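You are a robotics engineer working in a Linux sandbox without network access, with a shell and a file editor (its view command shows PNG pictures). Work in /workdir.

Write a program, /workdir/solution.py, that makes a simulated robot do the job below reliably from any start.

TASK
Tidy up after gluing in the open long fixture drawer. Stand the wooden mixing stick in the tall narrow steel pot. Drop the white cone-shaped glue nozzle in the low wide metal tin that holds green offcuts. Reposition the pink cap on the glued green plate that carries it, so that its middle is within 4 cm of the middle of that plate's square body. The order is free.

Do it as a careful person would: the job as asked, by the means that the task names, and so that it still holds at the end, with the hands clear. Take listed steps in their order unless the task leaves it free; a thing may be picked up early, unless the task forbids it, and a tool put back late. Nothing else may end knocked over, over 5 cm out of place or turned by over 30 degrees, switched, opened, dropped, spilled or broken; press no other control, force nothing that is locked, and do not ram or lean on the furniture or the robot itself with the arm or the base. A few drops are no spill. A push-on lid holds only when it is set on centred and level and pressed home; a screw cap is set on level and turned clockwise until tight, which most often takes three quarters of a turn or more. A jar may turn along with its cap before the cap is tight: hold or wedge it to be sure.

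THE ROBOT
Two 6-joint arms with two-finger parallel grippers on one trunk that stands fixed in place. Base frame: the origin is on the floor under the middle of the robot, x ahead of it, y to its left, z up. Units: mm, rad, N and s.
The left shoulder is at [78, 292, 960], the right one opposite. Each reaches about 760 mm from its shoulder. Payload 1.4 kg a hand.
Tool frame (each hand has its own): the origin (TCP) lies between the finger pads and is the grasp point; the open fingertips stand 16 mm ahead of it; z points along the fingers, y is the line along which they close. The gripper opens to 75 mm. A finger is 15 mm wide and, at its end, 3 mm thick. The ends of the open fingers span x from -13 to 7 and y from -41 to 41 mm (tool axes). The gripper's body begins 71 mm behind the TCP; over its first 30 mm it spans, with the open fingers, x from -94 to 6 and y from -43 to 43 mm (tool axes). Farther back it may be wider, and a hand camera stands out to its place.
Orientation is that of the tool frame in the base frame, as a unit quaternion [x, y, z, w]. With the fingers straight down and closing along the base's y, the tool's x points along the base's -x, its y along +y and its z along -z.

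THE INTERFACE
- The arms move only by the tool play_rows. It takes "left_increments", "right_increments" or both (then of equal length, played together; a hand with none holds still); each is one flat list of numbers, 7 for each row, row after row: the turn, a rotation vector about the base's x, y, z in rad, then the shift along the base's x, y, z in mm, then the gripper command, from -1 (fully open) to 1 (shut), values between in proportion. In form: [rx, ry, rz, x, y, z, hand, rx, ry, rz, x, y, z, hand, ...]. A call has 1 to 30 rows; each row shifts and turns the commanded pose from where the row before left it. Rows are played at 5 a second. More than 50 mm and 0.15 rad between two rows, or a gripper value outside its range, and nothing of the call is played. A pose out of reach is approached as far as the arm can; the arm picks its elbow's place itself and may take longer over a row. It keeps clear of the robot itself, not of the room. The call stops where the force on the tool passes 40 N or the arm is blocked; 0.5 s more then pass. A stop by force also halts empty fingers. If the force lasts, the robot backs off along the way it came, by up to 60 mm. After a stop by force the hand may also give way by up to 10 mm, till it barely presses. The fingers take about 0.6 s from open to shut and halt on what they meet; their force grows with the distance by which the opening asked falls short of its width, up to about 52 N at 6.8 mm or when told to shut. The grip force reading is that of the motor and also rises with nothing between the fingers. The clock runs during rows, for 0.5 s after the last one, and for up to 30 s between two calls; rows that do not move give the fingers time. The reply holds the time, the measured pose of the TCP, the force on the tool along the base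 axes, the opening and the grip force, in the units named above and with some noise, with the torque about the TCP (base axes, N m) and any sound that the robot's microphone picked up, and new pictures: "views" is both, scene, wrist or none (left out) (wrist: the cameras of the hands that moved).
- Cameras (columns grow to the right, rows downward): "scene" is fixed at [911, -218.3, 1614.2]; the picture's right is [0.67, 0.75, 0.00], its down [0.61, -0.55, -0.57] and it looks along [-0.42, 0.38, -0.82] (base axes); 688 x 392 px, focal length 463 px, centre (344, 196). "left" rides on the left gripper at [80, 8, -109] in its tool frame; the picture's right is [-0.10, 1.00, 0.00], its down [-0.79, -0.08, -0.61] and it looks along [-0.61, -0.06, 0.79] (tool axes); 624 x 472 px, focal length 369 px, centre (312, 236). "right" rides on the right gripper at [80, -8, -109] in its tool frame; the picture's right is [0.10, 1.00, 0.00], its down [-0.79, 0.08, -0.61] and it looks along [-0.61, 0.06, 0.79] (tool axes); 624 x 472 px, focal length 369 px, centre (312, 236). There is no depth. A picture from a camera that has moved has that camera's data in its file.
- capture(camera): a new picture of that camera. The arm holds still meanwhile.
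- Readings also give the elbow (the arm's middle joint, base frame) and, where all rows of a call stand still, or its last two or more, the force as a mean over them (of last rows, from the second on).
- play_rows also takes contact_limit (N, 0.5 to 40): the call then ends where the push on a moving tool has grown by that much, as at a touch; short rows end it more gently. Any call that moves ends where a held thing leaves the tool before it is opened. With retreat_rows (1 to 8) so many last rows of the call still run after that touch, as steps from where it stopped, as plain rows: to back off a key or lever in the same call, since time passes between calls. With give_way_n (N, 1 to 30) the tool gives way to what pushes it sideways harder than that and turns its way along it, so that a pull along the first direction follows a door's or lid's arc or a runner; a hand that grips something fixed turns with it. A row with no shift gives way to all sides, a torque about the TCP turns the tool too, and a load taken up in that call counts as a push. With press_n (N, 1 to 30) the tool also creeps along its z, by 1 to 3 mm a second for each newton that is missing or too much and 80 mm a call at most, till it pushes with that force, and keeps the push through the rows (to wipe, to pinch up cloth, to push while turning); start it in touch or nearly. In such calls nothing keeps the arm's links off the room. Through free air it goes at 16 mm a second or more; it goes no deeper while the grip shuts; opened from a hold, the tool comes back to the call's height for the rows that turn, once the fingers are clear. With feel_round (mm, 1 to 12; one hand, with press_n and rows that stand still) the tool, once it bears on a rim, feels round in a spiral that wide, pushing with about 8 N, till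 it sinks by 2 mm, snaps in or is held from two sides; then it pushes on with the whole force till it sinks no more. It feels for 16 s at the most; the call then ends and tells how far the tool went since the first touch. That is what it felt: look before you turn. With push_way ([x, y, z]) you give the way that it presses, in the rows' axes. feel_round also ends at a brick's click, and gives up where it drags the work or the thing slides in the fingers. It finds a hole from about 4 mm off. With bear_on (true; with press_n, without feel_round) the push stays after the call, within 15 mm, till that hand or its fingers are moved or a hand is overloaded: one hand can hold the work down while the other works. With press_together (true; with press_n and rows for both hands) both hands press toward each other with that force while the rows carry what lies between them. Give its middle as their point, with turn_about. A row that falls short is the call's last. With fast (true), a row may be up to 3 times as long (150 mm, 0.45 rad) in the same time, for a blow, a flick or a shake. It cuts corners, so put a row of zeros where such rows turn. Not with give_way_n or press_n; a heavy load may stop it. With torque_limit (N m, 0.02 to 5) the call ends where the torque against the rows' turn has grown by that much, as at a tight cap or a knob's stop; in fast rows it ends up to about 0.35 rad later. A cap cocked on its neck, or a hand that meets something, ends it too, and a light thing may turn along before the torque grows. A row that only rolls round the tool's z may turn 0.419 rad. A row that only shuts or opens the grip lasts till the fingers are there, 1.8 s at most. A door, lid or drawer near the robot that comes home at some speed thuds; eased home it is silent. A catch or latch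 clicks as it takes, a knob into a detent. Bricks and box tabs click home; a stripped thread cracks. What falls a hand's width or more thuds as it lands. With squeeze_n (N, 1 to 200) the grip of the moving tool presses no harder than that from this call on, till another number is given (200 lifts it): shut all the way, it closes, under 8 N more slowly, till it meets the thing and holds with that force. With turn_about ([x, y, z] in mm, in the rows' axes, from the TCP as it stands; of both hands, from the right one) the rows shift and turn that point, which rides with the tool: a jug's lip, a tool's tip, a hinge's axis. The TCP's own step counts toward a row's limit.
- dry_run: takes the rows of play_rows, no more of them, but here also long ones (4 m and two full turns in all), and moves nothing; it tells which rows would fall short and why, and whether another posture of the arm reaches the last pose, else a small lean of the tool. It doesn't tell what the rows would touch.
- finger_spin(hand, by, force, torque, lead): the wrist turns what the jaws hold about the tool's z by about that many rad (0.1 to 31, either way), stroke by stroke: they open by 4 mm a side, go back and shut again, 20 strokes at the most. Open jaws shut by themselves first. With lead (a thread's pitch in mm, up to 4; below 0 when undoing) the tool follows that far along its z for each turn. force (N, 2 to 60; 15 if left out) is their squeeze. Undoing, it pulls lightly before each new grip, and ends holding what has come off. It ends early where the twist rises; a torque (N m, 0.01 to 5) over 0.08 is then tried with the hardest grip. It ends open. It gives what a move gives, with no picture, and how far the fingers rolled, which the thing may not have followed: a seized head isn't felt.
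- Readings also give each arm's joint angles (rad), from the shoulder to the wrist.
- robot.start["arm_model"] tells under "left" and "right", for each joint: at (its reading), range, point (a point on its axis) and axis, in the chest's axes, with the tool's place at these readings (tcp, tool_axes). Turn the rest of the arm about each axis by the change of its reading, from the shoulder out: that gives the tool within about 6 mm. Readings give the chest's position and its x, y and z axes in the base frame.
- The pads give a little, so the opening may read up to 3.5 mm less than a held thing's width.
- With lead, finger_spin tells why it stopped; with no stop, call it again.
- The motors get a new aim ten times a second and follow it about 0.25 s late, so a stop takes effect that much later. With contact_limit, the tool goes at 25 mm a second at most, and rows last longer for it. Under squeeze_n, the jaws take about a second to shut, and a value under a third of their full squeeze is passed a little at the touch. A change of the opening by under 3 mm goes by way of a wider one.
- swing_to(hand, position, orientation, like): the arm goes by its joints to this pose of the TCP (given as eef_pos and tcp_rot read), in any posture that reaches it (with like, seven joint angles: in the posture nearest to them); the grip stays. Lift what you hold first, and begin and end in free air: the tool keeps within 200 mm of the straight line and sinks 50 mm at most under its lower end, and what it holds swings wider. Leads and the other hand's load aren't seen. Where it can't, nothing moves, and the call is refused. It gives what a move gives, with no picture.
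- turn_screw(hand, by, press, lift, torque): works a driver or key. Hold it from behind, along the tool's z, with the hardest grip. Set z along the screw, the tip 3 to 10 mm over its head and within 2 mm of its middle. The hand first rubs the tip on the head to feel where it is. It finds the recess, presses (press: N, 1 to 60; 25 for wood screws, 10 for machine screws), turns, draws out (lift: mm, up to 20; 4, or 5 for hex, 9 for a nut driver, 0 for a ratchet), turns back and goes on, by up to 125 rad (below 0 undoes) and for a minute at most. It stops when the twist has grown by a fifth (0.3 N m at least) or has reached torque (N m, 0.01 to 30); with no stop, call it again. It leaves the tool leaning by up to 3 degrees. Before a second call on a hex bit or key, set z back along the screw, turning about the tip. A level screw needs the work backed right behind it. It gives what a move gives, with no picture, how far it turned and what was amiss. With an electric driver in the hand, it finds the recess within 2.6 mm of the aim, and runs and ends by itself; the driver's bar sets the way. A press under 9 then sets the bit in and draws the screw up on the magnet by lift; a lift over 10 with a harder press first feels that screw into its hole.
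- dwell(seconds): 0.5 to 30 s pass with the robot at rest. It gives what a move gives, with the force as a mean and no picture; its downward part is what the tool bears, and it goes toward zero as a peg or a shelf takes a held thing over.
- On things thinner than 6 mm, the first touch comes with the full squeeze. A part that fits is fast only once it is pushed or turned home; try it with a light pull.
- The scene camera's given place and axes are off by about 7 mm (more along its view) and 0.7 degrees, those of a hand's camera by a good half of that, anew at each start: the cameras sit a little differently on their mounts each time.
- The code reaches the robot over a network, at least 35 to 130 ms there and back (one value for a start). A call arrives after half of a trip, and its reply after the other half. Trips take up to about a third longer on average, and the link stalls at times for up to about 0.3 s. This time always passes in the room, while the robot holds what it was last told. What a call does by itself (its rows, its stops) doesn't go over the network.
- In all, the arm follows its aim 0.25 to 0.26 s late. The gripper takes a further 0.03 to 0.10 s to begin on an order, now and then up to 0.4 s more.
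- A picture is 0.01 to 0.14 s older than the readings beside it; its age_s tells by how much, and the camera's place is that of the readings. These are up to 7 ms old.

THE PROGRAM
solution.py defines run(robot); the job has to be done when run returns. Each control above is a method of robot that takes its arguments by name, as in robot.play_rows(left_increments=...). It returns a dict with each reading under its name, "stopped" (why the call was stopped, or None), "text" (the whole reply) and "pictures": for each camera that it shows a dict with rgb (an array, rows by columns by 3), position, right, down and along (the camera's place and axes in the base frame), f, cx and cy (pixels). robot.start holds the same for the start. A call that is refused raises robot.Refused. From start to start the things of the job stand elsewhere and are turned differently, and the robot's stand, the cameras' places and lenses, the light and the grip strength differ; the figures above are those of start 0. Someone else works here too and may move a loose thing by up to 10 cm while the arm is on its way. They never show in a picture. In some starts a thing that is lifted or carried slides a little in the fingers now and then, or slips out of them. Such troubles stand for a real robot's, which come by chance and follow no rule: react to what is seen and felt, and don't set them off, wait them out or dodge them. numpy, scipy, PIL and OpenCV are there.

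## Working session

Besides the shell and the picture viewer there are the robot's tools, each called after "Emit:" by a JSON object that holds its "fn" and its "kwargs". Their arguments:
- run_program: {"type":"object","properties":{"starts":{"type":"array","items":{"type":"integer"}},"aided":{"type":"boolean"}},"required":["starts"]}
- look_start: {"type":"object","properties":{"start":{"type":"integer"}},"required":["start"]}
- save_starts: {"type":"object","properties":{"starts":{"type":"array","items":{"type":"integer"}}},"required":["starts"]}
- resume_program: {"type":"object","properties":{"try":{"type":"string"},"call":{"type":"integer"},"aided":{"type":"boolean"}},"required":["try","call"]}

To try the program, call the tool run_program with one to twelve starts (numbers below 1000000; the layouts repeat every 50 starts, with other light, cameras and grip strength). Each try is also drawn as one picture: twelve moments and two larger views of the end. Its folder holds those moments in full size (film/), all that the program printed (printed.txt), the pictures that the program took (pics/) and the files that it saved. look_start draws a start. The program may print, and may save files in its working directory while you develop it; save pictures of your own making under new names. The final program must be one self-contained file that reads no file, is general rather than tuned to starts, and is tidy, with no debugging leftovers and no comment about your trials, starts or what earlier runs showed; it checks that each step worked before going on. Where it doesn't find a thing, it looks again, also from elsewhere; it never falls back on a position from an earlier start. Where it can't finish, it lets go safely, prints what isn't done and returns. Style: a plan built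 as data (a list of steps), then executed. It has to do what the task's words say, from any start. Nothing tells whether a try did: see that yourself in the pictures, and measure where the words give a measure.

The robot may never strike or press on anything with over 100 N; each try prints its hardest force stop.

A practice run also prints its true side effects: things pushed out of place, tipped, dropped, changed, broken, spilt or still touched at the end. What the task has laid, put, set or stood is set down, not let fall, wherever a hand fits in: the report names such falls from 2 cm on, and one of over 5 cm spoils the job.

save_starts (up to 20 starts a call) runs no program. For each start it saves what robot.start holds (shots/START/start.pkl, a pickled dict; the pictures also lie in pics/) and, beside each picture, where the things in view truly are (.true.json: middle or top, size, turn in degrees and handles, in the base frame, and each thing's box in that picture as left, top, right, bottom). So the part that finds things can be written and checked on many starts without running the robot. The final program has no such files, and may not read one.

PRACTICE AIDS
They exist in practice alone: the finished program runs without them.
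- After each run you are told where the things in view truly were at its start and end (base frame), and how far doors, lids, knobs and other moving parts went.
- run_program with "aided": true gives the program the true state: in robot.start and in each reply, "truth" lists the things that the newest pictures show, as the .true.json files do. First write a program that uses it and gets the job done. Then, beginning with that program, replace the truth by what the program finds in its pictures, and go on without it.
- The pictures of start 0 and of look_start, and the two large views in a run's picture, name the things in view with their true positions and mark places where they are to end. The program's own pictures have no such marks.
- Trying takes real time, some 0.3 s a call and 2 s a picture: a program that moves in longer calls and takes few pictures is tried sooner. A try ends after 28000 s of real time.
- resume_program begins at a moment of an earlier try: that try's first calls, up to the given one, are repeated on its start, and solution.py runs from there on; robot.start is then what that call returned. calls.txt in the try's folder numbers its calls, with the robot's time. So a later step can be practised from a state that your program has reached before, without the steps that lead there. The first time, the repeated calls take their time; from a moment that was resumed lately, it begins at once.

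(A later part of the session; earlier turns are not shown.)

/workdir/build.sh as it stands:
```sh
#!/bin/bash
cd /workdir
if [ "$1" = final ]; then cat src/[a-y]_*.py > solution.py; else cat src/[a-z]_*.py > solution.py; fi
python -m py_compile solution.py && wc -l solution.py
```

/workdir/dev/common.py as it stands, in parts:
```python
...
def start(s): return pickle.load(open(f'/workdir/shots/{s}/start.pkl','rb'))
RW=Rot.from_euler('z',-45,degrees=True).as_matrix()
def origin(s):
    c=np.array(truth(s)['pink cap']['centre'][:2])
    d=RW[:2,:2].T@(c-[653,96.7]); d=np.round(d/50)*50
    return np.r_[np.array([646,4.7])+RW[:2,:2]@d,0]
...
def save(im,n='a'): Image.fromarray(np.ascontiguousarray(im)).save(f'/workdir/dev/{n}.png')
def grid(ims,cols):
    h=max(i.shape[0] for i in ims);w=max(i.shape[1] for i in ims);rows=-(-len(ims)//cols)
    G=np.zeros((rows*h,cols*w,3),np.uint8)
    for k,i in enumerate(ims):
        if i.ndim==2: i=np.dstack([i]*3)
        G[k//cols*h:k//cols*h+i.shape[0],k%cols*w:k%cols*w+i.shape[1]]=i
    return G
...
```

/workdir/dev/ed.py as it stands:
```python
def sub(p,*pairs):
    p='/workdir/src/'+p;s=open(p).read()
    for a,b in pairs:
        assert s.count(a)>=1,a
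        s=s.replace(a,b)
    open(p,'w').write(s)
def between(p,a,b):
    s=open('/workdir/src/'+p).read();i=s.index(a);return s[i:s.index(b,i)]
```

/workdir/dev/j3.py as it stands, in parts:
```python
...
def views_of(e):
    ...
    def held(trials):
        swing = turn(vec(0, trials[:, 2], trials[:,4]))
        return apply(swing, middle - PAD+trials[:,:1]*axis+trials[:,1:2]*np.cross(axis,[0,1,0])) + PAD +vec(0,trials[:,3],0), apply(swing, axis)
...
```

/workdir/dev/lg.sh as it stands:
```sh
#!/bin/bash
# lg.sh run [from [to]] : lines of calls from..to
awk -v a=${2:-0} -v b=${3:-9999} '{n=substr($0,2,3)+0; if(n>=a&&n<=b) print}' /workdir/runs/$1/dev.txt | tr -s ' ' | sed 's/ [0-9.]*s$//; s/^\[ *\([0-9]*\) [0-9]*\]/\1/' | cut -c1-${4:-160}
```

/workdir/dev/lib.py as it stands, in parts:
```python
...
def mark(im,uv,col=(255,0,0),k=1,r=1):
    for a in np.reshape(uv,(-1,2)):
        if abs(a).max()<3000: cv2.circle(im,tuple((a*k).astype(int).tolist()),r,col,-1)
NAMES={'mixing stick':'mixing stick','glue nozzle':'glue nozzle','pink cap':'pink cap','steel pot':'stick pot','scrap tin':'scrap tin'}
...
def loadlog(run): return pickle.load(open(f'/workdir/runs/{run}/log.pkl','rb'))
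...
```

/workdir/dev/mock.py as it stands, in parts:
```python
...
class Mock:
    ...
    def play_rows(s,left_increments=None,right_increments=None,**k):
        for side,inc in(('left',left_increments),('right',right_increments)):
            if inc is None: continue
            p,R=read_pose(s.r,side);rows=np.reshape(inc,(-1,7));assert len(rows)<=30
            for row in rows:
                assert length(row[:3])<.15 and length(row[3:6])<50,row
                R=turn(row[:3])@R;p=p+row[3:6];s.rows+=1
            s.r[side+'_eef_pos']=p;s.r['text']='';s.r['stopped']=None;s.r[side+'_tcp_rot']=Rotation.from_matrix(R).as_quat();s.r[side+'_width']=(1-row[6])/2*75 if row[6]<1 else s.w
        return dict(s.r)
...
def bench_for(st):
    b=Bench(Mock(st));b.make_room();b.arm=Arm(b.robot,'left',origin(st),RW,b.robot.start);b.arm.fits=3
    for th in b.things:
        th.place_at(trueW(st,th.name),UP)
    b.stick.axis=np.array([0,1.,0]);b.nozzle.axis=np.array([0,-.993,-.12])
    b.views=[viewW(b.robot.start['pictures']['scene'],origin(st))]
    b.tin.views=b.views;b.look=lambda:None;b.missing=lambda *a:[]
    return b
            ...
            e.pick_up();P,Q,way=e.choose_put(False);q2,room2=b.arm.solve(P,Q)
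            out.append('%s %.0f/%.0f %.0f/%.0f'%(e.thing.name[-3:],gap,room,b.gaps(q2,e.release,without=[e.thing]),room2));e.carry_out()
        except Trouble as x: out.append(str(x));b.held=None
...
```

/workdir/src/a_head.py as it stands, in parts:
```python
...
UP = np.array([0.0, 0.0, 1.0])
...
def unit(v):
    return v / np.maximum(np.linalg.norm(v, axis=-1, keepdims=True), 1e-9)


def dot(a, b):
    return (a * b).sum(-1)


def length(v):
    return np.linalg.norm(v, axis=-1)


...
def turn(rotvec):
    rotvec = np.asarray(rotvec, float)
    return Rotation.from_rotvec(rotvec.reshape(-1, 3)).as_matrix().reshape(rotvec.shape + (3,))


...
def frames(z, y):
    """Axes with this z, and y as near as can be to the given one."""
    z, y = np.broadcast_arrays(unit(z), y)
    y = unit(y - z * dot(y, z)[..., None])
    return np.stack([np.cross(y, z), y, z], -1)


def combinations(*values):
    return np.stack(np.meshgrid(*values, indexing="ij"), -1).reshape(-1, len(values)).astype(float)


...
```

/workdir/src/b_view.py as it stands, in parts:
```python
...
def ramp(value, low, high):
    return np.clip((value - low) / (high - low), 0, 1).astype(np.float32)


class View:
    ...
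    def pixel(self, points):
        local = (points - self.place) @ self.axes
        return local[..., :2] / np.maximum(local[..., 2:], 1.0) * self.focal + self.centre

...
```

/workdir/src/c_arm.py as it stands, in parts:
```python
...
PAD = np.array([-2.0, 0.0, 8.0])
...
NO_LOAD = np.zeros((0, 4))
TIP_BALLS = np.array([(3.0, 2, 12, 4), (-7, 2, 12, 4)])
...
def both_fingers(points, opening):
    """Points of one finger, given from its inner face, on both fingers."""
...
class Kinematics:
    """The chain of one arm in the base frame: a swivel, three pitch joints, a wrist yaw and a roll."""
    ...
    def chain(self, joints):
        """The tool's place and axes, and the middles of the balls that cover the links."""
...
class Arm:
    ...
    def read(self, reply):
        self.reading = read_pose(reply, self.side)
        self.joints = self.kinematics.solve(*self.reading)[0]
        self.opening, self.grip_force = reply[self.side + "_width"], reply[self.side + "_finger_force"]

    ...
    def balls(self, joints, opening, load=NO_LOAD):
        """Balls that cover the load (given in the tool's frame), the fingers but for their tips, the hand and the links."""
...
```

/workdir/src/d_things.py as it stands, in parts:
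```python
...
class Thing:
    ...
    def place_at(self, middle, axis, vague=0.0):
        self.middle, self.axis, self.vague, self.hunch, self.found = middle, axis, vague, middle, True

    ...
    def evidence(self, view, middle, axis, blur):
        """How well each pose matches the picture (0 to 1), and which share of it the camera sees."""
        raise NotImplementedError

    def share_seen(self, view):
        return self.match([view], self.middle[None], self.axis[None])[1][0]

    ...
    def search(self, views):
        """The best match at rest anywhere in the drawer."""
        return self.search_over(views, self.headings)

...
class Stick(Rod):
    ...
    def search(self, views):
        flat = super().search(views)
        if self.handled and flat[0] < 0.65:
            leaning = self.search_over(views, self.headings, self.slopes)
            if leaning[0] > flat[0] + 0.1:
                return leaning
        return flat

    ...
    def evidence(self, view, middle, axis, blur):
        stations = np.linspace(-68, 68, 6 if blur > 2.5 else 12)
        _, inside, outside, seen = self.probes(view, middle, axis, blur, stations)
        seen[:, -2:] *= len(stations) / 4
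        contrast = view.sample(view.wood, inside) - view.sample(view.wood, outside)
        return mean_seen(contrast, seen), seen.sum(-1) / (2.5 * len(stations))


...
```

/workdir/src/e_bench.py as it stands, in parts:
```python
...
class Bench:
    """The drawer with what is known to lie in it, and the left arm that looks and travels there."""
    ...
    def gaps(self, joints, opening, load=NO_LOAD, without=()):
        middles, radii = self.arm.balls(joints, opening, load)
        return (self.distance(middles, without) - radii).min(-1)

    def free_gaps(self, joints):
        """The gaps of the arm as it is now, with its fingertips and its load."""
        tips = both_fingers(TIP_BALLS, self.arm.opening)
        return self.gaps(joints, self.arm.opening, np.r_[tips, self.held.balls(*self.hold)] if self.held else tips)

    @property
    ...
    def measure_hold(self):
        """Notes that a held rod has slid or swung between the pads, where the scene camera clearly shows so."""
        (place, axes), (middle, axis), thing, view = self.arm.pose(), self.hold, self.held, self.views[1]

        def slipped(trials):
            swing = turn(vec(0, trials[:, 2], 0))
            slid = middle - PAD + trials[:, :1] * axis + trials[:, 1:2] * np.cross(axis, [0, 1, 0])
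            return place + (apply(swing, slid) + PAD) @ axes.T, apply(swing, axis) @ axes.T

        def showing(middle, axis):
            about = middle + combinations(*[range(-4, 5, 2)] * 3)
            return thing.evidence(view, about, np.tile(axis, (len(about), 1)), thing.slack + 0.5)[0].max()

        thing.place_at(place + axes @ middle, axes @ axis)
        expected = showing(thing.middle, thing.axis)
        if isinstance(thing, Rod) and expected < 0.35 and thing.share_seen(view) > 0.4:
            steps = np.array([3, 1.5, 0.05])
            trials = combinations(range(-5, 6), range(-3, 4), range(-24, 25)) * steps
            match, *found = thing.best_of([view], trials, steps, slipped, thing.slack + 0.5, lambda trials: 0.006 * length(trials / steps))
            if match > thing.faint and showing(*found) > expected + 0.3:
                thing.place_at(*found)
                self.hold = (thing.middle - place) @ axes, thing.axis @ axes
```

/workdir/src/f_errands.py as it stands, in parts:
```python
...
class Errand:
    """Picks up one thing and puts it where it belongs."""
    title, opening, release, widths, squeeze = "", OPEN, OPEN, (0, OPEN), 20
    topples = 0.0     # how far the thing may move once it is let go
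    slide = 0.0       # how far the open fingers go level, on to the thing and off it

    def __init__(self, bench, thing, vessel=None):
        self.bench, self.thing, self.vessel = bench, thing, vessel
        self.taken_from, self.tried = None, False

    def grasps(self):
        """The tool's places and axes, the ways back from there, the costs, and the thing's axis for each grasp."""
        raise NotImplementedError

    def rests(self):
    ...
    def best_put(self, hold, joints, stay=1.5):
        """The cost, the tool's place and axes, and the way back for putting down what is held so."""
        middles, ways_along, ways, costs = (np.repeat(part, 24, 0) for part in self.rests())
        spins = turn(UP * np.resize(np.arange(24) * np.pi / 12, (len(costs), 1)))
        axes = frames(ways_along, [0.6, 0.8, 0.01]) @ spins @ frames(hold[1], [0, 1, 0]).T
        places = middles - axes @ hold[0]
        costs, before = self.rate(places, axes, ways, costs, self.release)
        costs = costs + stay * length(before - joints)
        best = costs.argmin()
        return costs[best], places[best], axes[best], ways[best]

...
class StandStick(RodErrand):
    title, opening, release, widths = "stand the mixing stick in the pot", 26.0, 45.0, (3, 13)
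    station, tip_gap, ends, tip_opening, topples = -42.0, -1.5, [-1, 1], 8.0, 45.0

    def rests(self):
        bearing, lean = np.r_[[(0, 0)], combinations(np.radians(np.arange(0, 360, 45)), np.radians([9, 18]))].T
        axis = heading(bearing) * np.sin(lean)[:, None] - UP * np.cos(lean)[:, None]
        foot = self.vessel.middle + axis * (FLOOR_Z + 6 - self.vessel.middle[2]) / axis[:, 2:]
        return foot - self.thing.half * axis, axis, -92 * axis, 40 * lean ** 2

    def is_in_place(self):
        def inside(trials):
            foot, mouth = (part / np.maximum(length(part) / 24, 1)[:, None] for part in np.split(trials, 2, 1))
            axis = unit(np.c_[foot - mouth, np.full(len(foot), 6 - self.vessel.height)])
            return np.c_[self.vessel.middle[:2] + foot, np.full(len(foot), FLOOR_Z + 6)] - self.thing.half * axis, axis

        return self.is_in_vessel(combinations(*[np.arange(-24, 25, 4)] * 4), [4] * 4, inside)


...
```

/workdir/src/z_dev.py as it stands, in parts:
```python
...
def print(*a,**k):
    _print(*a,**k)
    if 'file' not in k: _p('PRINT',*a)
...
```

```bash
cd /workdir && dev/lg.sh 026_start36 0 60 130 | grep -v " miss " | cut -c1-125; echo ...; dev/lg.sh 026_start36 104 125 130
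```

```text
1 search_over steel pot 1 0.51 err [-0.1 1.7 0.5] 0deg
1 search_over scrap tin 1 0.52 err [-1.8 -0.8 0. ] 0deg
1 search_over pink cap 1 0.80 err [ 0.6 -0.2 0. ] 0deg
1 search_over mixing stick 1 0.61 err [-0.9 2.6 -0.5] 0deg
1 search_over glue nozzle 1 0.14 err [ 0.3 -1.7 -0.2] 2deg
3 look 0 sup 148 fits 1 [-194 -96 982]
5 look 1 sup 119 fits 2 [-175 97 986]
7 look 2 sup 74 fits 3 [-94 21 868]
7 search_over steel pot 4 0.57 err [0.6 0.6 0.5] 0deg
7 search_over scrap tin 4 0.55 err [-0.4 -2.1 0. ] 0deg
7 search_over pink cap 4 0.87 err [ 0.4 -0.5 0. ] 0deg
7 search_over mixing stick 4 0.83 err [-0.5 -0. -0.5] 1deg
7 search_over glue nozzle 4 0.16 err [-1.1 -0. -0.2] 4deg
11 look 3 sup 94 fits 4 [-143 21 887]
11 search_over steel pot 5 0.59 err [0.7 0.6 0.5] 0deg
11 search_over scrap tin 5 0.55 err [-0.5 -2. 0. ] 0deg
11 search_over glue nozzle 5 0.25 err [-0.3 0.5 -0.2] 4deg
13 look 4 sup 62 fits 5 [-273 209 933]
13 search_over steel pot 5 0.51 err [-0.1 1.7 0.5] 0deg
13 search_over scrap tin 5 0.49 err [ 0. -1.9 0. ] 0deg
13 search_over glue nozzle 5 0.25 err [-0.5 0.9 -0.2] 4deg
15 look 5 sup 86 fits 6 [-211 -27 927]
15 search_over steel pot 5 0.35 err [ -7.4 358.4 0.5] 0deg
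15 search_over glue nozzle 5 0.25 err [ 0.5 1.7 -0.2] 2deg
17 look 6 sup 102 fits 7 [-198 242 911]
17 search_over steel pot 5 0.33 err [-40.9 74.7 0.5] 0deg
17 search_over glue nozzle 5 0.24 err [-0.5 0.4 -0.2] 3deg
19 look 7 sup 110 fits 8 [-235 21 892]
19 search_over steel pot 5 0.53 err [0.4 0.8 0.5] 0deg
19 search_over glue nozzle 5 0.18 err [ 0.8 1. -0.2] 3deg
21 look 8 sup 41 fits 9 [-212 -187 887]
21 search_over steel pot 5 0.57 err [0.5 0.7 0.5] 0deg
21 search_over glue nozzle 5 0.18 err [-29.9 75.8 -0.2] 83deg
23 look 9 sup 49 fits 10 [-26 -40 878]
23 search_over glue nozzle 5 0.20 err [-44.7 356.2 -0.2] 20deg
27 look 10 sup 51 fits 11 [-269 244 979]
27 search_over glue nozzle 5 0.19 err [ 1.9 21.5 -0.2] 5deg
30 look 11 sup 90 fits 12 [-200 -17 885]
30 search_over glue nozzle 5 0.52 err [ 0.3 -0. -0.2] 1deg
34 look 12 sup 176 fits 13 [-231 -141 966]
34 search_over glue nozzle 5 0.53 err [ 0.4 1.4 -0.2] 2deg
34 grasp [-203.3 2.2 781.8] z [0.08, 0.18, -0.98] y [-1.0, -0.03, -0.09] hold [35. 0. 9.1] gap 16 room 59
36 look 13 sup 21 fits 14 [-207 -2 845]
36 search_nearby mixing stick 2 0.00 err [-8. -7.5 -0.5] 6deg
36 search_nearby glue nozzle 2 0.36 err [-0.3 1. -0.2] 1deg
36 grasp [-202.3 1.8 781.8] z [0.09, 0.17, -0.98] y [-1.0, 0.02, -0.09] hold [35. 0. 9.1] gap 16 room 57
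42 grip 0 -> 20.0
44 put [-207.8 245.3 834.2] z [0.04, 0.85, -0.53] axis [0.32, -0.56, -0.77] gap 16 room 44
45 TRUE moved scrap tin [-197.5 239.4 785. ] -> [-210.9 275.5 785. ] [0. 0. 1.]
48 look 14 sup 57 fits 15 [-206 246 895]
48 search_nearby steel pot 2 0.01 err [ -3.7 -14.3 0.5] 0deg
48 search_nearby scrap tin 2 0.17 err [ 16.1 -27. 0. ] 0deg
48 search_nearby pink cap 2 0.00 err [-8. -8.1 0. ] 0deg
48 search_nearby mixing stick 2 0.31 err [-0.5 2.3 -0.5] 0deg
48 MISSING ['scrap tin']
51 look 15 sup 103 fits 16 [-215 208 891]
51 search_over scrap tin 2 0.63 err [-0.7 -0.4 0. ] 0deg
53 measure_hold glue nozzle 1 0.28 err [-1.1 3.5 -0.7] 6deg
53 look 16 sup 115 fits 17 [-208 193 956]
53 search_over scrap tin 3 0.52 err [ 0.2 -0.7 0. ] 0deg
55 look 17 sup 33 fits 18 [-131 -126 883]
55 search_over scrap tin 4 0.53 err [-0.7 -0.4 0. ] 0deg
57 measure_hold glue nozzle 1 0.09 err [-2. 2.2 -4.5] 12deg
57 look 18 sup 117 fits 19 [-279 203 975]
57 search_over scrap tin 5 0.57 err [-0.7 -0.4 0. ] 0deg
57 put [-189. 243.2 833.5] z [0.43, 0.5, -0.75] axis [-0.54, 0.54, -0.64] gap 8 room 17
59 look 19 sup 106 fits 20 [-193 242 894]
59 search_nearby steel pot 2 0.01 err [-9. -3. 0.5] 0deg
59 search_nearby pink cap 2 0.02 err [4.5 6.2 0. ] 0deg
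59 search_nearby mixing stick 2 0.31 err [-1.2 2.4 -0.5] 1deg
59 put [-189. 243.2 833.5] z [0.43, 0.5, -0.75] axis [-0.54, 0.54, -0.64] gap 8 room 13
...
105 TRUE moved mixing stick [ -77.3 -105.6 808. ] -> [ -73.8 -104.9 809. ] [-0. -1. 0.]
105 grip 0 -> 7.5
106 miss [ 0.1 -0.2 -1.1 0.7 -0.2 -0.2] [ 3.7 -1.2 7.3]
107 put [-204.8 -136.3 881.2] z [0.61, -0.78, -0.16] axis [-0.11, 0.11, -0.99] gap 24 room 25
109 look 25 sup 0 fits 25 [-192 -148 973]
109 search_nearby steel pot 2 0.03 err [-17.6 -6.7 0.5] 0deg
109 MISSING ['steel pot']
110 TRUE moved stick pot [-207.4 -136.8 797. ] -> [-210.9 -141.7 797. ] [0. 0. 1.]
112 look 26 sup 65 fits 26 [-210 -160 884]
112 search_over steel pot 2 0.45 err [-1.7 0.7 0.5] 0deg
117 look 27 sup 84 fits 27 [-178 -149 947]
117 search_over steel pot 3 0.53 err [-0.6 0.6 0.5] 0deg
117 put [-194.5 -133.4 877.9] z [0.08, 0.97, -0.24] axis [-0.22, -0.22, -0.95] gap 15 room 19
120 measure_hold mixing stick 1 0.70 err [-0.2 0.4 -1.1] 20deg
120 look 28 sup 94 fits 28 [-173 -115 964]
120 put [-203.7 -147.7 885.4] z [0.07, 0.9, -0.43] axis [-0.11, -0.11, -0.99] gap 21 room 50
123 look 29 sup 143 fits 29 [-193 -137 976]
123 put [-203.7 -147.7 885.4] z [0.07, 0.9, -0.43] axis [-0.11, -0.11, -0.99] gap 21 room 50
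```

```bash
cd /workdir/dev && cat j1.py | head -20; export OMP_NUM_THREADS=1; python - <<'P'
from lib import *
import pickle
L=pickle.load(open('../runs/026_start36/log.pkl','rb'))
np.set_printoptions(precision=2,suppress=True)
for i in (25,26,27,28,29):
    l=L[i];p,R=l['pose'];tm,ta=l['truth']['mixing stick']
    print(i,l['n'],'hold est',l['hold'][0].round(1),l['hold'][1],'true',((tm-p)@R).round(1),ta@R,'axisW est',R@l['hold'][1],'true',ta)
F=pickle.load(open('../runs/026_start36/fric.pkl','rb'))
K=Kinematics(start(36),'left')
for f in F:
    if 43<=f['n']<=48 or 106<=f['n']<=112:
        p,R,_=K.chain(f['joints']);print(f['n'],f['t'],((p-origin(36))@RW).round(),(RW.T@R)[:,2],np.round(f['force']))
P
```

```text
from lib import *
import os,re
for name in sys.argv[1:]:
  print(name)
  for d in sorted(glob.glob('/workdir/runs/01[2-9]_*')+glob.glob('/workdir/runs/0[2-9]*')):
    run=os.path.basename(d)
    if not os.path.exists(d+'/dev.txt'): continue
    txt=open(d+'/dev.txt').read()
    for i,e in enumerate(loadlog(run)):
        if e['held']!=name: continue
        m,a=e['est'][name][:2];tm,ta=e['truth'][NAMES[name]]
        sc=re.findall(r'\[ *%d +\d+\] +measure_hold \S+ \S+ \d (\S+)'%e['n'],txt)
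        P,R=e['pose']; 
        if ta@a<0: ta=-ta
        print(run,i,sc,'est',np.round(e['hold'][0],0),np.round(a,2),'true',np.round((tm-P)@R,0),np.round(ta,2),'open %.1f'%e['opening'])
25 109 hold est [40.   0.  10.5] [1. 0. 0.] true [34.2 -0.6 27.2] [-1.   -0.01 -0.02] axisW est [-0.1   0.12 -0.99] true [ 0.09 -0.11  0.99]
26 112 hold est [40.   0.  10.5] [1. 0. 0.] true [36.9  0.8 25.9] [-0.96 -0.01 -0.28] axisW est [-0.27  0.93  0.26] true [ 0.14 -0.99 -0.02]
27 117 hold est [40.   0.  10.5] [1. 0. 0.] true [38.7 -0.3 27.3] [-0.95 -0.04 -0.32] axisW est [ 0.06 -0.99  0.08] true [-0.07  0.97  0.24]
28 120 hold est [36.3 -0.  29.5] [0.95 0.   0.32] true [35.3 -0.1 28.9] [-0.98  0.19 -0.03] axisW est [-0.18  0.11 -0.98] true [0.03 0.21 0.98]
29 123 hold est [36.3 -0.  29.5] [0.95 0.   0.32] true [36.2 -1.1 27.3] [-0.95  0.09 -0.3 ] axisW est [-0.11 -0.11 -0.99] true [0.02 0.14 0.99]
43 223.8 [-199.    1.  806.] [ 0.09  0.23 -0.97] [ 0. -1. -2.]
44 225.5 [-200.   -6.  851.] [ 0.09  0.23 -0.97] [-4.  2. -2.]
45 229.6 [-210.  238.  902.] [ 0.    0.87 -0.49] [-9. -1. -1.]
46 230.6 [-209.  242.  912.] [ 0.    0.88 -0.47] [-4. -0. -2.]
47 231.5 [-208.  241.  910.] [ 0.    0.88 -0.48] [ 4. -0. -0.]
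48 232.2 [-208.  241.  910.] [ 0.    0.88 -0.48] [ 3. -0. -1.]
106 365.8 [ -79. -149.  842.] [ 0.28  0.06 -0.96] [ 0. -0. -2.]
107 367.6 [ -84. -150.  889.] [ 0.28  0.07 -0.96] [ 0. -0. -2.]
108 373.5 [-189. -155.  971.] [ 0.62 -0.76 -0.2 ] [ 5. -0.  0.]
109 374.2 [-189. -155.  971.] [ 0.62 -0.76 -0.2 ] [ 4.  0. -1.]
110 382.0 [-205. -169.  900.] [ 0.44  0.4  -0.8 ] [ 3. -4. -0.]
111 383.0 [-206. -169.  896.] [ 0.44  0.4  -0.8 ] [-0.  1.  2.]
112 383.7 [-206. -169.  896.] [ 0.44  0.4  -0.8 ] [-1.  2.  2.]
```

```bash
cd /workdir/dev && export OMP_NUM_THREADS=1; cat > j11.py <<'P'
from lib import *
import os,re
name=sys.argv[1]
for d in sorted(glob.glob('/workdir/runs/01[2-9]_*')+glob.glob('/workdir/runs/0[2-9]*')):
    run=os.path.basename(d)
    if not os.path.exists(d+'/log.pkl') or run[:3]<sys.argv[2]: continue
    out=[]
    for i,e in enumerate(pickle.load(open(d+'/log.pkl','rb'))):
        if e['held']!=name or NAMES[name] not in e['truth']: continue
        tm,ta=e['truth'][NAMES[name]];P,R=e['pose']
        t=(tm-P)@R
        out.append('%d:%s/%s'%(i,np.round(t-e['hold'][0]).astype(int).tolist(),np.round(e['hold'][0][[0,2]]).astype(int).tolist()))
    if out: print(run[:3]+run[9:].rjust(3),*out)
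P
python j11.py 'mixing stick' 012 | tr -d ' ' | sed 's/\([0-9]*:\)/ \1/g' | cut -c1-150
```

```text
 012210:[0,2,1]/[-41,28]
 0122110:[1,-3,-1]/[41,18]
 012312:[3,2,0]/[-47,20]
 012515:[10,0,-11]/[29,29]
 012610:[-11,-1,-9]/[51,28] 11:[-8,1,-12]/[48,30]
 012810:[2,1,-3]/[37,17]
 0131110:[0,0,-2]/[-48,20]
 0131413:[2,-3,0]/[41,12]
 0131814:[3,3,-5]/[-41,35]
 0132423:[-11,-6,-8]/[-40,27]
 013510:[10,0,-9]/[30,29]
 013910:[1,-2,0]/[40,10]
 015114:[8,-1,-1]/[31,15] 15:[8,-1,-1]/[31,14]
 0151012:[0,-4,0]/[41,11]
 0151215:[-2,-1,-2]/[40,11]
 0151313:[7,1,-9]/[-51,32]
 0152413:[1,1,-2]/[36,22]
 015413:[-2,-2,-1]/[-43,20]
 015723:[-1,0,-2]/[39,19]
 0201613:[-1,1,2]/[39,19]
 0201718:[2,2,-1]/[-41,35]
 0201913:[-2,1,0]/[-43,20]
 0202013:[25,2,10]/[18,12] 14:[25,2,9]/[18,12]
 0202213:[-2,0,-1]/[39,19]
 0202313:[-3,1,-1]/[-39,28]
 0202513:[1,-1,2]/[-43,20]
 0202612:[0,2,3]/[-40,27]
 0202727:[1,-1,-3]/[35,9]
 0202816:[-3,0,2]/[-40,27]
 0222940:[2,-1,1]/[-30,40]
 0223026:[0,2,3]/[-40,27] 27:[1,-2,1]/[-40,27] 28:[0,0,0]/[-40,27] 29:[-1,2,2]/[-40,27]
 0223324:[-1,-1,3]/[40,10]
 0232935:[-2,-1,-4]/[36,26]
 0233438:[0,2,2]/[-39,28]
 0262915:[-2,-2,4]/[40,11]
 0263515:[1,2,5]/[40,10]
 0263625:[-6,-1,17]/[40,10] 26:[-3,1,15]/[40,10] 27:[-1,0,17]/[40,10] 28:[-1,0,-1]/[36,30] 29:[0,-1,-2]/[36,30]
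 0263715:[-2,-2,-2]/[39,19]
 0263816:[5,1,-1]/[-46,28] 17:[6,0,-2]/[-46,28]
 0263916:[-1,-2,-1]/[39,19]
 0266115:[-3,0,0]/[-43,19]
 0266515:[-1,1,2]/[40,10]
 0267115:[-2,2,2]/[40,11]
 0268113:[-1,3,2]/[-43,18]
```

```bash
cd /workdir/dev && export OMP_NUM_THREADS=1; cat lib.py | head -50; cat j6.py; cat sh.py
```

```text
import sys,glob; sys.path.insert(0,'/workdir/dev')
exec(''.join(open(f).read() for f in sorted(glob.glob('/workdir/src/[a-y]_*.py'))))
from common import truth,start,RW,origin,zoom,save,grid,pickle,json
np.set_printoptions(precision=2,suppress=True,linewidth=220)
def viewW(pic,o):
    v=View(pic);v.place=RW.T@(v.place-o);v.axes=RW.T@v.axes;return v
def mark(im,uv,col=(255,0,0),k=1,r=1):
    for a in np.reshape(uv,(-1,2)):
        if abs(a).max()<3000: cv2.circle(im,tuple((a*k).astype(int).tolist()),r,col,-1)
NAMES={'mixing stick':'mixing stick','glue nozzle':'glue nozzle','pink cap':'pink cap','steel pot':'stick pot','scrap tin':'scrap tin'}
def packv(v): return (v.rgb,v.focal,v.centre,v.place,v.axes,v.clear.astype(np.uint8))
def unpackv(t):
    v=View(dict(rgb=t[0],f=t[1],cx=t[2][0],cy=t[2][1]),t[3],t[4]);v.clear=t[5].astype(np.float32);return v
def trueW(s,name): return RW.T@(np.array(truth(s)[NAMES[name]]['centre'])-origin(s))

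def unp(t):
    rgb=cv2.imdecode(t[0],1);v=View(dict(rgb=rgb,f=t[1],cx=t[2][0],cy=t[2][1]),t[3],t[4])
    v.clear=np.unpackbits(t[5])[:v.clear.size].reshape(v.clear.shape).astype(np.float32);v.fitted=v.support=t[6];return v
def loadlog(run): return pickle.load(open(f'/workdir/runs/{run}/log.pkl','rb'))
CLS={c.name:c for c in(Pot,Tin,Cap,Stick,Nozzle)}
def outline(th,m,a):
    if isinstance(th,Rod): return m+np.linspace(-th.half,th.half,9)[:,None]*a
    return m+a*th.height/2+th.ring(a[None],24)[0]*(th.radius-(3 if isinstance(th,Cap) else 0))
def draw(e,k=0,z=1):
    v=unp(e['views'][k]);im=cv2.resize(v.rgb,None,fx=z,fy=z,interpolation=cv2.INTER_CUBIC)
    P=plate_edges(v)[0];P=P[(P-v.place)@v.axes[:,2]>30];mark(im,v.pixel(P),(255,255,0),z)
    for n,c in CLS.items():
        if NAMES[n] in e['truth']:
            m,a=e['truth'][NAMES[n]];mark(im,v.pixel(outline(c(),m,a if issubclass(c,Rod) or a[2]>0 else -a)),(0,255,255),z)
    return im
from j3 import *
from types import SimpleNamespace as NS
for name in ("mixing stick","pink cap","glue nozzle"):
  print(name)
  for d in sorted(glob.glob('/workdir/runs/01[2-9]_*')+glob.glob('/workdir/runs/020*')):
    run=os.path.basename(d)
    if not os.path.exists(d+'/dev.txt') or run=='013_start24': continue
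    txt=open(d+'/dev.txt').read();L=loadlog(run)
    if not any(e['held']==name for e in L): continue
    i,e=[(i,e) for i,e in enumerate(L) if e['held']==name][0]
    g=[l for l in txt.split('\n') if '] grasp' in l and int(l[1:4])<e['n']][-1]
    m=np.array(re.search(r'hold \[(.*?)\]',g)[1].split(),float);z=np.array(eval(re.search(r'z (\[.*?\])',g)[1]));y=np.array(eval(re.search(r'y (\[.*?\])',g)[1]));R=frames(z,y)
    th=CLS[name]()
    if name=='pink cap': a=unit(UP@R*[1,0,1])
    else: a=unit(L[i-1]['est'][name][1]@R*[1,0,1]);a=a*np.sign(a@(m-PAD))
    V=views_of(e);P,R=e['pose'];o=''
    for sw in (0,.2,-.2,.6,-.6)[:5 if name=='mixing stick' else 1]:
        S=turn(np.array([0,sw,0]));b=NS(arm=NS(pose=lambda:e['pose']),hold=(S@(m-PAD)+PAD,S@a),held=th,views=V);Bench.measure_hold(b);k=getattr(th,'half',0)
        o+='%2.0f '%length(b.hold[0]+k*b.hold[1]-m-k*a)
    print(run[1:3],run[9:].ljust(2),o,end='| ')
  print()
from lib import *
L=loadlog(sys.argv[1]);ims=[]
for a in sys.argv[2:]:
    im=draw(L[int(a.rstrip('s'))],int(a.endswith('s')));cv2.putText(im,a,(5,20),0,.7,(255,0,0),2);ims.append(im[:392,:624] if not a.endswith('s') else im[:,40:664])
save(grid(ims,2 if len(ims)<5 else 3))
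```

```bash
cd /workdir && sed -n 1,125p src/b_view.py
```

```text
# ---------------------------------------------------------------- pictures

def ramp(value, low, high):
    return np.clip((value - low) / (high - low), 0, 1).astype(np.float32)


class View:
    """A picture, with its camera's place and axes (right, down, along) and the parts that are hidden."""

    def __init__(self, picture, place=None, axes=None):
        self.rgb = np.asarray(picture["rgb"])
        self.focal, self.centre = picture["f"], np.array([picture["cx"], picture["cy"]], float)
        self.place = np.array(picture["position"], float) if place is None else place
        self.axes = np.array([picture["right"], picture["down"], picture["along"]]).T if axes is None else axes
        self.clear = np.ones(self.rgb.shape[:2], np.float32)
        self.depth = np.full_like(self.clear, 3000)
        self.joints, self.support = None, 0

    def pixel(self, points):
        local = (points - self.place) @ self.axes
        return local[..., :2] / np.maximum(local[..., 2:], 1.0) * self.focal + self.centre

    def shift(self, change):
        """Turns and shifts the camera by a little, in its own axes."""
        self.place, self.axes = self.place + self.axes @ change[3:], self.axes @ turn(change[:3])

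    @staticmethod
    def sample(image, pixels):
        flat = np.clip(pixels.reshape(-1, 2) - 0.5, -9, 9999).astype(np.float32)
        padded = np.resize(flat, (len(flat) // 1024 + 1, 1024, 2))
        values = cv2.remap(image, padded, None, cv2.INTER_LINEAR).reshape((-1,) + image.shape[2:])
        return values[:len(flat)].reshape(pixels.shape[:-1] + image.shape[2:])

    def at(self, image, points):
        return self.sample(image, self.pixel(points))

    def hide(self, corners, border):
        hull = cv2.convexHull(np.clip(self.pixel(corners), -5000, 5000).astype(np.int32))
        cv2.fillConvexPoly(self.clear, hull, 0)
        cv2.polylines(self.clear, [hull], True, 0, 2 * border)

    def hide_balls(self, middles, radii):
        for pixel, size in zip(self.pixel(middles), radii * self.focal / length(middles - self.place)):
            cv2.circle(self.clear, np.clip(pixel, -5000, 5000).astype(int).tolist(), int(size) + 2, 0, -1)

    @cached_property
    def colour(self):
        """The picture without its colour cast."""
        image = self.rgb.astype(np.float32)
        logs = np.log(image[(image.max(-1) < 235) & (image.min(-1) > 20)])
        cast = np.exp(-np.median(logs - logs.mean(-1, keepdims=True), 0))
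        return image * (cast + (1 - cast) * ramp(image.min(-1, keepdims=True), 215, 245))

    @cached_property
    def green(self):
        r, g, b = np.moveaxis(self.colour, -1, 0)
        excess = g - 0.7 * r - 0.3 * b
        bright = g[(excess > 12) & (g > 70)]
        usual = np.median(bright) if len(bright) > 200 else 150
        glare = ramp(b, 225, 245) * (1 - ramp(g - b, 0, 5))
        return ramp(excess / usual, 0, 0.09) * ramp(g / usual, 0.5, 1.0) * (1 - glare)

    @cached_property
    def pink(self):
        r, g, b = np.moveaxis(self.colour, -1, 0)
        return ramp((r - g) / (r + 30), 0.05, 0.3) * ramp((b - g) / (r + 30), -0.02, 0.06)

    @cached_property
    def wood(self):
        r, g, b = np.moveaxis(self.colour, -1, 0)
        return ramp((r - b) / (r + 30), 0.05, 0.3) * ramp((r - g) / (r + 30), -0.04, 0.08) * ramp(g - b, 0, 12)

    @cached_property
    def light(self):
        return np.log(self.colour.mean(-1) + 15)

    @cached_property
    def tint(self):
        return np.ptp(self.colour, axis=-1) / (self.colour.max(-1) + 15)

    @cached_property
    def white(self):
        return ramp(self.light - np.median(self.light), -0.1, 0.4) * (1 - ramp(self.tint, 0.08, 0.16)) * (1 - self.green)

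    @cached_property
    def near_green(self):
        r, g, b = np.moveaxis(cv2.blur(self.colour, (2, 2)), -1, 0)
        return cv2.dilate(ramp((g - np.maximum(r, b)) / (g + 20), 0.04, 0.09), np.ones((5, 5), np.uint8))

    def shade(self, vessels):
        """Works out how far each ray gets past the plates, their blocks and the walls of these vessels."""
        rays = (combinations(*map(np.arange, self.clear.shape))[:, ::-1] + 0.5 - self.centre) / self.focal
        rays = unit(np.c_[rays, np.ones(len(rays))] @ self.axes.T)
        depth = (PLATE_Z - self.place[2]) / np.minimum(rays[:, 2], -1e-3)
        level = self.place + rays * depth[:, None]
        depth[(ground_at(level) == FLOOR_Z) & (box_distance(level - 6 * UP, BLOCKS) > 0)] = 3000
        for vessel in vessels:
            offset, flat = (vessel.middle - self.place)[:2], dot(rays[:, :2], rays[:, :2]) + 1e-9
            nearest = rays[:, :2] @ offset / flat
            square = nearest ** 2 - (offset @ offset - vessel.radius ** 2) / flat
            for side in (-1, 1):
                hit = nearest + side * np.sqrt(np.maximum(square, 0))
                depth = np.where((square > 0) & (hit < depth) & (self.place[2] + hit * rays[:, 2] < vessel.top), hit, depth)
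        self.depth = cv2.erode(depth.reshape(self.clear.shape).astype(np.float32), np.ones((3, 3), np.uint8))

    def seen(self, pixels, distances):
        """Whether things at these pixels and distances are in sight."""
        return self.sample(self.clear, pixels) * (self.sample(self.depth, pixels) > distances - 6)


def plate_edges(view):
    """Points along the plates' outlines as this camera sees them, with the way along and the way out."""
    points, along = [], []
    for plate in PLATES:
        for a, b in zip(plate, np.roll(plate, -1, 0)):
            steps = np.arange(7, length(b - a) - 6, 7)[:, None]
            points += [(*p, PLATE_Z) for p in a + unit(b - a) * steps]
            along += [(*unit(b - a), 0)] * len(steps)
    points, along = np.array(points), np.array(along)
    out = np.cross(UP, along)
    points[dot(view.place - points, out) > 0, 2] -= 2
    return points, along, out


def edge_probes(view, field, edges, reach, strict):
```

```bash
cd /workdir/dev && export OMP_NUM_THREADS=1; grep -n "def views_of" -A12 j3.py | head -24; cat > j12.py <<'P'
from j3 import *
name='mixing stick'
for d in sorted(glob.glob('/workdir/runs/01[2-9]_*')+glob.glob('/workdir/runs/0[2-9]*')):
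    run=os.path.basename(d)
    if not os.path.exists(d+'/log.pkl'): continue
    L=loadlog(run);H=[(i,e) for i,e in enumerate(L) if e['held']==name]
    if not H: continue
    i,e=H[0];V=views_of(e);P,R=e['pose'];th=Stick();th.place_at(P+R@e['hold'][0],R@e['hold'][1]);v=V[1]
    about=th.middle+combinations(*[range(-4,5,2)]*3)
    ex=th.evidence(v,about,np.tile(th.axis,(len(about),1)),th.slack+.5)[0].max()
    print(run[1:3],run[9:],i,'s%.1f e%.1f y%.1f'%(th.share_seen(v),ex,abs(unit(th.middle-v.place)@R[:,1])),end=' | ')
P
python j12.py; python - <<'P'
from j3 import *
L=loadlog('026_start36');ims=[]
for i in (25,28):
    e=L[i];v=views_of(e)[1];P,R=e['pose'];k=4
    im=cv2.resize(v.rgb,None,fx=k,fy=k,interpolation=cv2.INTER_CUBIC)
    c=cv2.resize(v.clear,None,fx=k,fy=k,interpolation=cv2.INTER_NEAREST);im[...,2]=np.where(c<.5,np.minimum(im[...,2].astype(int)+60,255),im[...,2])
    mark(im,v.pixel(P+R@np.array([40,0,10.5])+np.linspace(-75,75,9)[:,None]*R[:,0]),(255,0,0),k,2)
    u=(v.pixel(P-40*UP)*k).astype(int);ims.append(im[max(u[1]-250,0):max(u[1]-250,0)+500,u[0]-300:u[0]+300])
save(grid(ims,2))
P
```

```text
3:def views_of(e):
4-    w,s=[unp(t) for t in e['views']];P,R=e['pose']
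5-    w.clear[:]=1;w.clear[int(0.74*len(w.clear)):]=0
6-    for piece in ([(6, 0, 16), (5, 4, 16), (6, 9, -12), (6, 0, -50), (-9, 0, 14), (-60, 0, -50)],[(6, 9, -12), (6, 28, -55), (6, 0, -55)]):
7-        for f in np.split(both_fingers(piece,e['opening']),2): w.hide(P+f@R.T,5)
8-    hide_overhead(w)
9-    old=s.clear.copy();s.clear[:]=1
10-    th=CLS[e['held']]();load=th.balls(*e['est'][e['held']][:2]);s.hide_balls(load[:,:3],load[:,3]+5);s.clear=np.maximum(old,1-s.clear)
11-    loc=np.r_[both_fingers(FINGER_BALLS,e['opening']),PALM_BALLS];s.hide_balls(P+loc[:,:3]@R.T,loc[:,3])
12-    return [w,s]
13-def measure(th,views,pose,hold,blur,dead,slope,across):
14-    place,axes=pose;middle,axis=hold
15-    def held(trials):
12 2 10 s0.9 e0.6 y0.6 | 12 21 10 s0.9 e0.9 y0.6 | 12 3 12 s0.7 e0.9 y0.4 | 12 5 15 s0.7 e0.9 y0.2 | 12 6 10 s0.6 e0.9 y0.2 | 12 8 10 s0.7 e0.9 y0.3 | 13 11 10 s0.8 e0.8 y0.5 | 13 14 13 s0.9 e0.7 y0.7 | 13 18 14 s0.8 e0.5 y0.4 | 13 24 23 s0.4 e0.0 y0.2 | 13 5 10 s0.7 e0.9 y0.2 | 13 9 10 s0.9 e0.6 y0.7 | 15 1 14 s0.7 e0.7 y0.2 | 15 10 12 s0.7 e0.6 y0.6 | 15 12 15 s0.8 e0.9 y0.7 | 15 13 13 s0.7 e0.8 y0.4 | 15 24 13 s1.0 e0.8 y0.6 | 15 4 13 s0.3 e0.4 y0.2 | 15 7 23 s0.9 e0.6 y0.5 | 20 16 13 s0.9 e0.8 y0.8 | 20 17 18 s1.0 e0.8 y0.8 | 20 19 13 s0.9 e0.8 y0.5 | 20 20 13 s0.5 e0.6 y0.1 | 20 22 13 s0.6 e0.9 y0.1 | 20 23 13 s0.7 e0.9 y0.3 | 20 25 13 s0.5 e0.5 y0.3 | 20 26 12 s0.4 e0.7 y0.1 | 20 27 27 s0.9 e0.8 y0.6 | 20 28 16 s0.9 e0.8 y0.6 | 22 29 40 s0.9 e0.9 y0.6 | 22 30 26 s0.2 e0.0 y0.1 | 22 33 24 s0.7 e0.8 y0.4 | 23 29 35 s0.7 e0.9 y0.0 | 23 34 38 s0.3 e0.6 y0.2 | 26 29 15 s0.9 e0.8 y0.7 | 26 35 15 s0.9 e0.4 y0.7 | 26 36 25 s0.1 e0.2 y0.0 | 26 37 15 s0.0 e0.2 y0.0 | 26 38 16 s1.0 e0.8 y0.8 | 26 39 16 s0.7 e0.9 y0.5 | 26 61 15 s0.6 e0.7 y0.5 | 26 65 15 s0.9 e0.5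 y0.8 | 26 71 15 s0.8 e0.6 y0.6 | 26 81 13 s0.9 e0.6 y0.7 | 
```

View /workdir/dev/a.png

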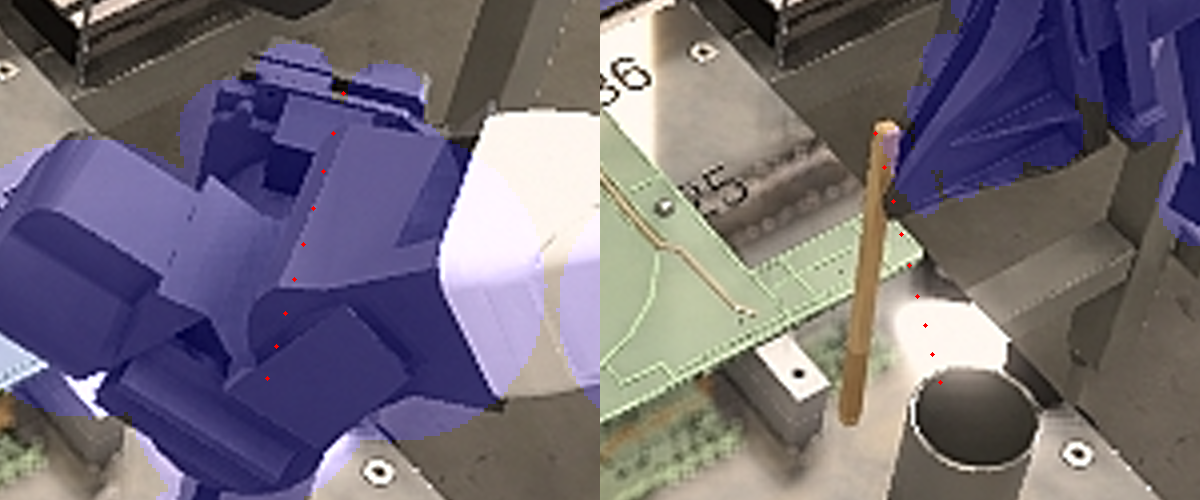

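```bash
cd /workdir/dev && export OMP_NUM_THREADS=1 OPENBLAS_NUM_THREADS=1; python - <<'P'
from ed import *
sub('f_errands.py',
("""    slide = 0.0       # how far the open fingers go level, on to the thing and off it
""","""    slide = 0.0       # how far the open fingers go level, on to the thing and off it
    blind = 0.0       # the cost of a put in which the scene camera cannot see the thing swing between the pads
"""),
("""        places = middles - axes @ hold[0]
""","""        places = middles - axes @ hold[0]
        facing = abs(dot(unit(places + ways - self.bench.scene_camera[0]), axes[..., 1]))
        costs = costs + self.blind * (1 - ramp(facing, 0.3, 0.55))
"""),
("""    station, tip_gap, ends, tip_opening, topples = -42.0, -1.5, [-1, 1], 8.0, 45.0
""","""    station, tip_gap, ends, tip_opening, topples, blind = -42.0, -1.5, [-1, 1], 8.0, 45.0, 12.0
"""))
sub('e_bench.py',
("""        \"\"\"The gaps of the arm as it is now, with its fingertips and its load.\"\"\"
        tips = both_fingers(TIP_BALLS, self.arm.opening)
        return self.gaps(joints, self.arm.opening, np.r_[tips, self.held.balls(*self.hold)] if self.held else tips)
""","""        \"\"\"The gaps of the arm as it is now, with its fingertips and its load, which may swing a little.\"\"\"
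        load = self.held.balls(*self.hold) if self.held else NO_LOAD
        load = np.c_[load[:, :3], load[:, 3] + 0.15 * length(load[:, :3] - PAD)]
        return self.gaps(joints, self.arm.opening, np.r_[both_fingers(TIP_BALLS, self.arm.opening), load])
"""))
P
sed -i 's/    b.tin.views=b.views;/    b.scene_camera=(b.views[0].place,b.views[0].axes);b.tin.views=b.views;/; s/b.gaps(q2,e.release,without=\[e.thing\]),room2));/b.gaps(q2,e.release,without=[e.thing]),room2)+" y%.1f"%abs(unit(P+way-b.scene_camera[0])@Q[:,1])*(w==8));/' mock.py
python - <<'P'
s=open('/workdir/dev/mock.py').read()
s=s.replace("s.r[side+'_width']=","s.r[side+'_finger_force']=0;s.r[side+'_width']=")
open('/workdir/dev/mock.py','w').write(s)
P
(python mock.py $(seq 0 19) > m1.txt & python mock.py $(seq 20 39) > m2.txt; wait; cat m1.txt m2.txt | awk -F'|' '{printf "%s%s;",$1,$4; if($2!~/zle/||$3!~/cap /) printf "!!%s%s",$2,$3}')
```

```text
0  ick 8/41 32/67 y0.7;1  ick 5/30 28/35 y0.6;2  ick 10/45 31/70 y0.6;3  ick 5/35 35/36 y0.6;4  ick 8/41 25/55 y0.6;5  ick 7/39 17/40 y0.9;6  ick 10/42 24/43 y0.6;7  ick 7/39 23/40 y0.6;8  ick 6/37 32/54 y0.6;9  ick 6/37 18/45 y0.7;10  ick 8/38 25/41 y0.6;11  ick 9/64 21/47 y0.7;12  ick 8/38 25/47 y0.6;13  ick 10/45 31/53 y0.5;14  ick 8/38 19/44 y0.8;15  ick 8/40 37/23 y0.6;16  ick 8/38 20/44 y0.8;17  ick 10/42 24/66 y0.8;18  ick 5/35 17/68 y0.6;19  ick 8/41 11/70 y0.7;20  ick 8/40 15/62 y0.6;21  ick 5/30 26/67 y0.6;22  ick 10/48 36/75 y0.7;23  ick 5/34 17/38 y0.6;24  ick 8/38 31/42 y0.6;25  ick 5/34 28/79 y0.6;26  ick 7/39 23/58 y0.6;27  ick 5/35 27/57 y0.6;28  ick 9/63 24/44 y0.7;29  ick 6/33 25/36 y0.6;30  ick 7/39 29/71 y0.6;31  ick 10/45 26/53 y0.8;32  ick 5/35 34/54 y0.6;33  ick 8/41 14/61 y0.7;34  ick 5/35 30/50 y0.6;35  ick 8/40 35/67 y0.7;36  ick 7/39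 40/41 y0.6;37  ick 10/45 24/53 y0.6;38  ick 6/37 31/53 y0.8;39  ick 8/38 32/45 y0.7;
```

```bash
cd /workdir/dev && export OMP_NUM_THREADS=1; cat > j13.py <<'P'
from j3 import *
from types import SimpleNamespace as NS
name='mixing stick';res=[]
SW=[0,.07,-.07,.12,-.12,.18,-.18,.3,-.3,.6,-.6]
for d in sorted(glob.glob('/workdir/runs/01[2-9]_*')+glob.glob('/workdir/runs/0[2-9]*')):
    run=os.path.basename(d)
    if not os.path.exists(d+'/log.pkl'): continue
    L=loadlog(run);H=[(i,e) for i,e in enumerate(L) if e['held']==name]
    if not H: continue
    i,e=H[0];V=views_of(e);P,R=e['pose'];th=Stick()
    if abs(unit(P-V[1].place)@R[:,1])<.5: continue
    txt=open(d+'/dev.txt').read()
    g=[l for l in txt.split('\n') if '] grasp' in l and int(l[1:4])<e['n']][-1]
    m=np.array(re.search(r'hold \[(.*?)\]',g)[1].split(),float);z=np.array(eval(re.search(r'z (\[.*?\])',g)[1]));y=np.array(eval(re.search(r'y (\[.*?\])',g)[1]));G=frames(z,y)
    a=unit(L[i-1]['est'][name][1]@G*[1,0,1]);a=a*np.sign(a@(m-PAD))
    tm,ta=e['truth'][name];t=(tm-P)@R;grip=m-42*a;ta=unit((t-grip)*[1,0,1])
    o=[]
    for sw in SW:
        S=turn(np.array([0,sw,0]));b=NS(arm=NS(pose=lambda:e['pose']),hold=(S@(m-PAD)+PAD,S@a),held=th,views=V);Bench.measure_hold(b)
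        dd=b.hold[0]+75*b.hold[1]-m-75*a;o.append(length(dd-a*(dd@a)))
        if sw==0: al=(b.hold[0]-t)@a
    res.append(o);print(run[1:3],run[9:].ljust(2),np.round(o).astype(int),'along %.0f'%al)
print(np.mean(res,0),np.max(res,0))
P
python j13.py
```

```text
12 2  [ 0  8  8 14 14  1  1  1  1  1  1] along -2
12 21 [ 0  8  8  5 14  5  7  6  7  6 66] along -2
13 11 [ 0  8  8  2 14  2  2  2  2  2  2] along -5
13 14 [0 8 8 0 0 0 0 0 0 0 0] along -3
13 9  [0 8 8 2 2 2 2 2 2 2 2] along -1
15 10 [0 8 8 2 2 2 2 2 2 2 1] along -1
15 12 [ 0  8  8 14  1  1  1  1  1  0  1] along 3
15 24 [0 8 2 2 2 2 2 3 2 2 2] along 2
15 7  [ 0  8  8  0  0  0  0  0  0  0 65] along 0
20 16 [0 8 8 2 2 2 2 2 2 2 2] along 0
20 17 [15  8 15 14 15 15 15 15 15 15 15] along 2
20 19 [ 0  8  8 14 14  3  3  3  3  3 67] along -2
20 27 [ 9  8  9 14  9 21  9  9  9  8  9] along -0
20 28 [ 0  8  8 14  3 21  3  3  3  3  3] along -3
22 29 [ 0  8  8 14 14  1  1  1  1  1  1] along 1
26 29 [0 8 8 3 3 3 3 3 3 3 3] along 2
26 35 [ 0 14  8 14 14 14 21 14 14 14 14] along -1
26 38 [17 17 16 17 17 17 21 17 17 17 17] along 5
26 61 [ 0  8  8  1  1  1  1  1 35  1 67] along -3
26 65 [ 0  8  8 14 14  3  3  3  3  3  3] along 1
26 71 [0 8 8 1 1 2 1 1 1 1 1] along 2
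26 81 [ 0  8  8  1  1  1  1  1  1  1 67] along -1
[ 1.88  8.82  8.59  7.44  7.17  5.32  4.6   3.98  5.66  3.93 18.59] [17.25 16.81 16.33 16.6  16.59 21.02 21.03 17.19 34.74 17.15 66.83]
```

```bash
cd /workdir/dev && export OMP_NUM_THREADS=1; python - <<'P'
from ed import *
sub('e_bench.py',
("""        if isinstance(thing, Rod) and expected < 0.35 and thing.share_seen(view) > 0.4:
""","""        plain = thing is self.stick and abs(unit(place - view.place) @ axes[:, 1]) > 0.45
        if isinstance(thing, Rod) and (plain or expected < 0.35) and thing.share_seen(view) > 0.4:
"""),
("showing(*found) > expected + 0.3:","showing(*found) > expected + (0.05 if plain else 0.3):"))
P
sed -i 's/held=th,views=V)/held=th,stick=th,views=V)/; s/R\[:,1\])<.5: continue/R[:,1])<.45: continue/' j13.py; python j13.py
```

```text
12 2  [0 8 1 1 1 1 1 1 1 1 1] along -2
12 21 [ 7  7  7  5  7  5  7  6  7  6 66] along 0
12 3  [ 0  1  1  1  1  0  1  1 35 65 67] along -2
13 11 [0 2 2 2 2 2 2 2 2 2 2] along -5
13 14 [0 0 0 0 0 0 0 0 0 0 0] along -3
13 18 [ 9  8 10  9  9  9  9  9  9  9 67] along 4
13 9  [0 2 2 2 2 2 2 2 2 2 2] along -1
15 10 [0 2 2 2 2 2 2 2 2 2 1] along -1
15 12 [0 1 1 1 1 1 1 1 1 0 1] along 3
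15 24 [2 2 2 2 2 2 2 3 2 2 2] along -1
15 7  [ 0  0  0  0  0  0  0  0  0  0 65] along 2
20 16 [0 2 2 2 2 2 2 2 2 2 2] along 0
20 17 [15 15 15 15 15 15 15 15 15 15 15] along 2
20 19 [ 0  3  3  3  3  3  3  3  3  3 67] along -2
20 27 [9 9 9 9 9 8 9 9 9 8 9] along -0
20 28 [0 3 3 3 3 3 3 3 3 3 3] along -3
22 29 [0 1 1 1 1 1 1 1 1 1 1] along 1
26 29 [0 3 3 3 3 3 3 3 3 3 3] along 2
26 35 [14 14  8 14 14 14 14 14 14 14 14] along 3
26 38 [17 17 16 17 17 17 16 17 17 17 17] along 5
26 39 [0 2 2 1 1 1 1 1 1 1 1] along 1
26 61 [ 0  1  1  1  1  1  1  1 35  1 67] along -3
26 65 [0 3 3 3 3 3 3 3 3 3 3] along 1
26 71 [0 1 2 1 1 2 1 1 1 1 1] along 2
26 81 [ 0  1  1  1  1  1  1  1  1  1 67] along -1
[ 2.96  4.27  3.82  3.9   4.04  3.89  4.01  3.95  6.79  6.49 21.77] [17.25 16.81 16.33 16.6  16.59 16.56 16.46 17.19 34.78 65.15 67.06]
```

```bash
cd /workdir && ./build.sh
```

```text
1531 solution.py
```

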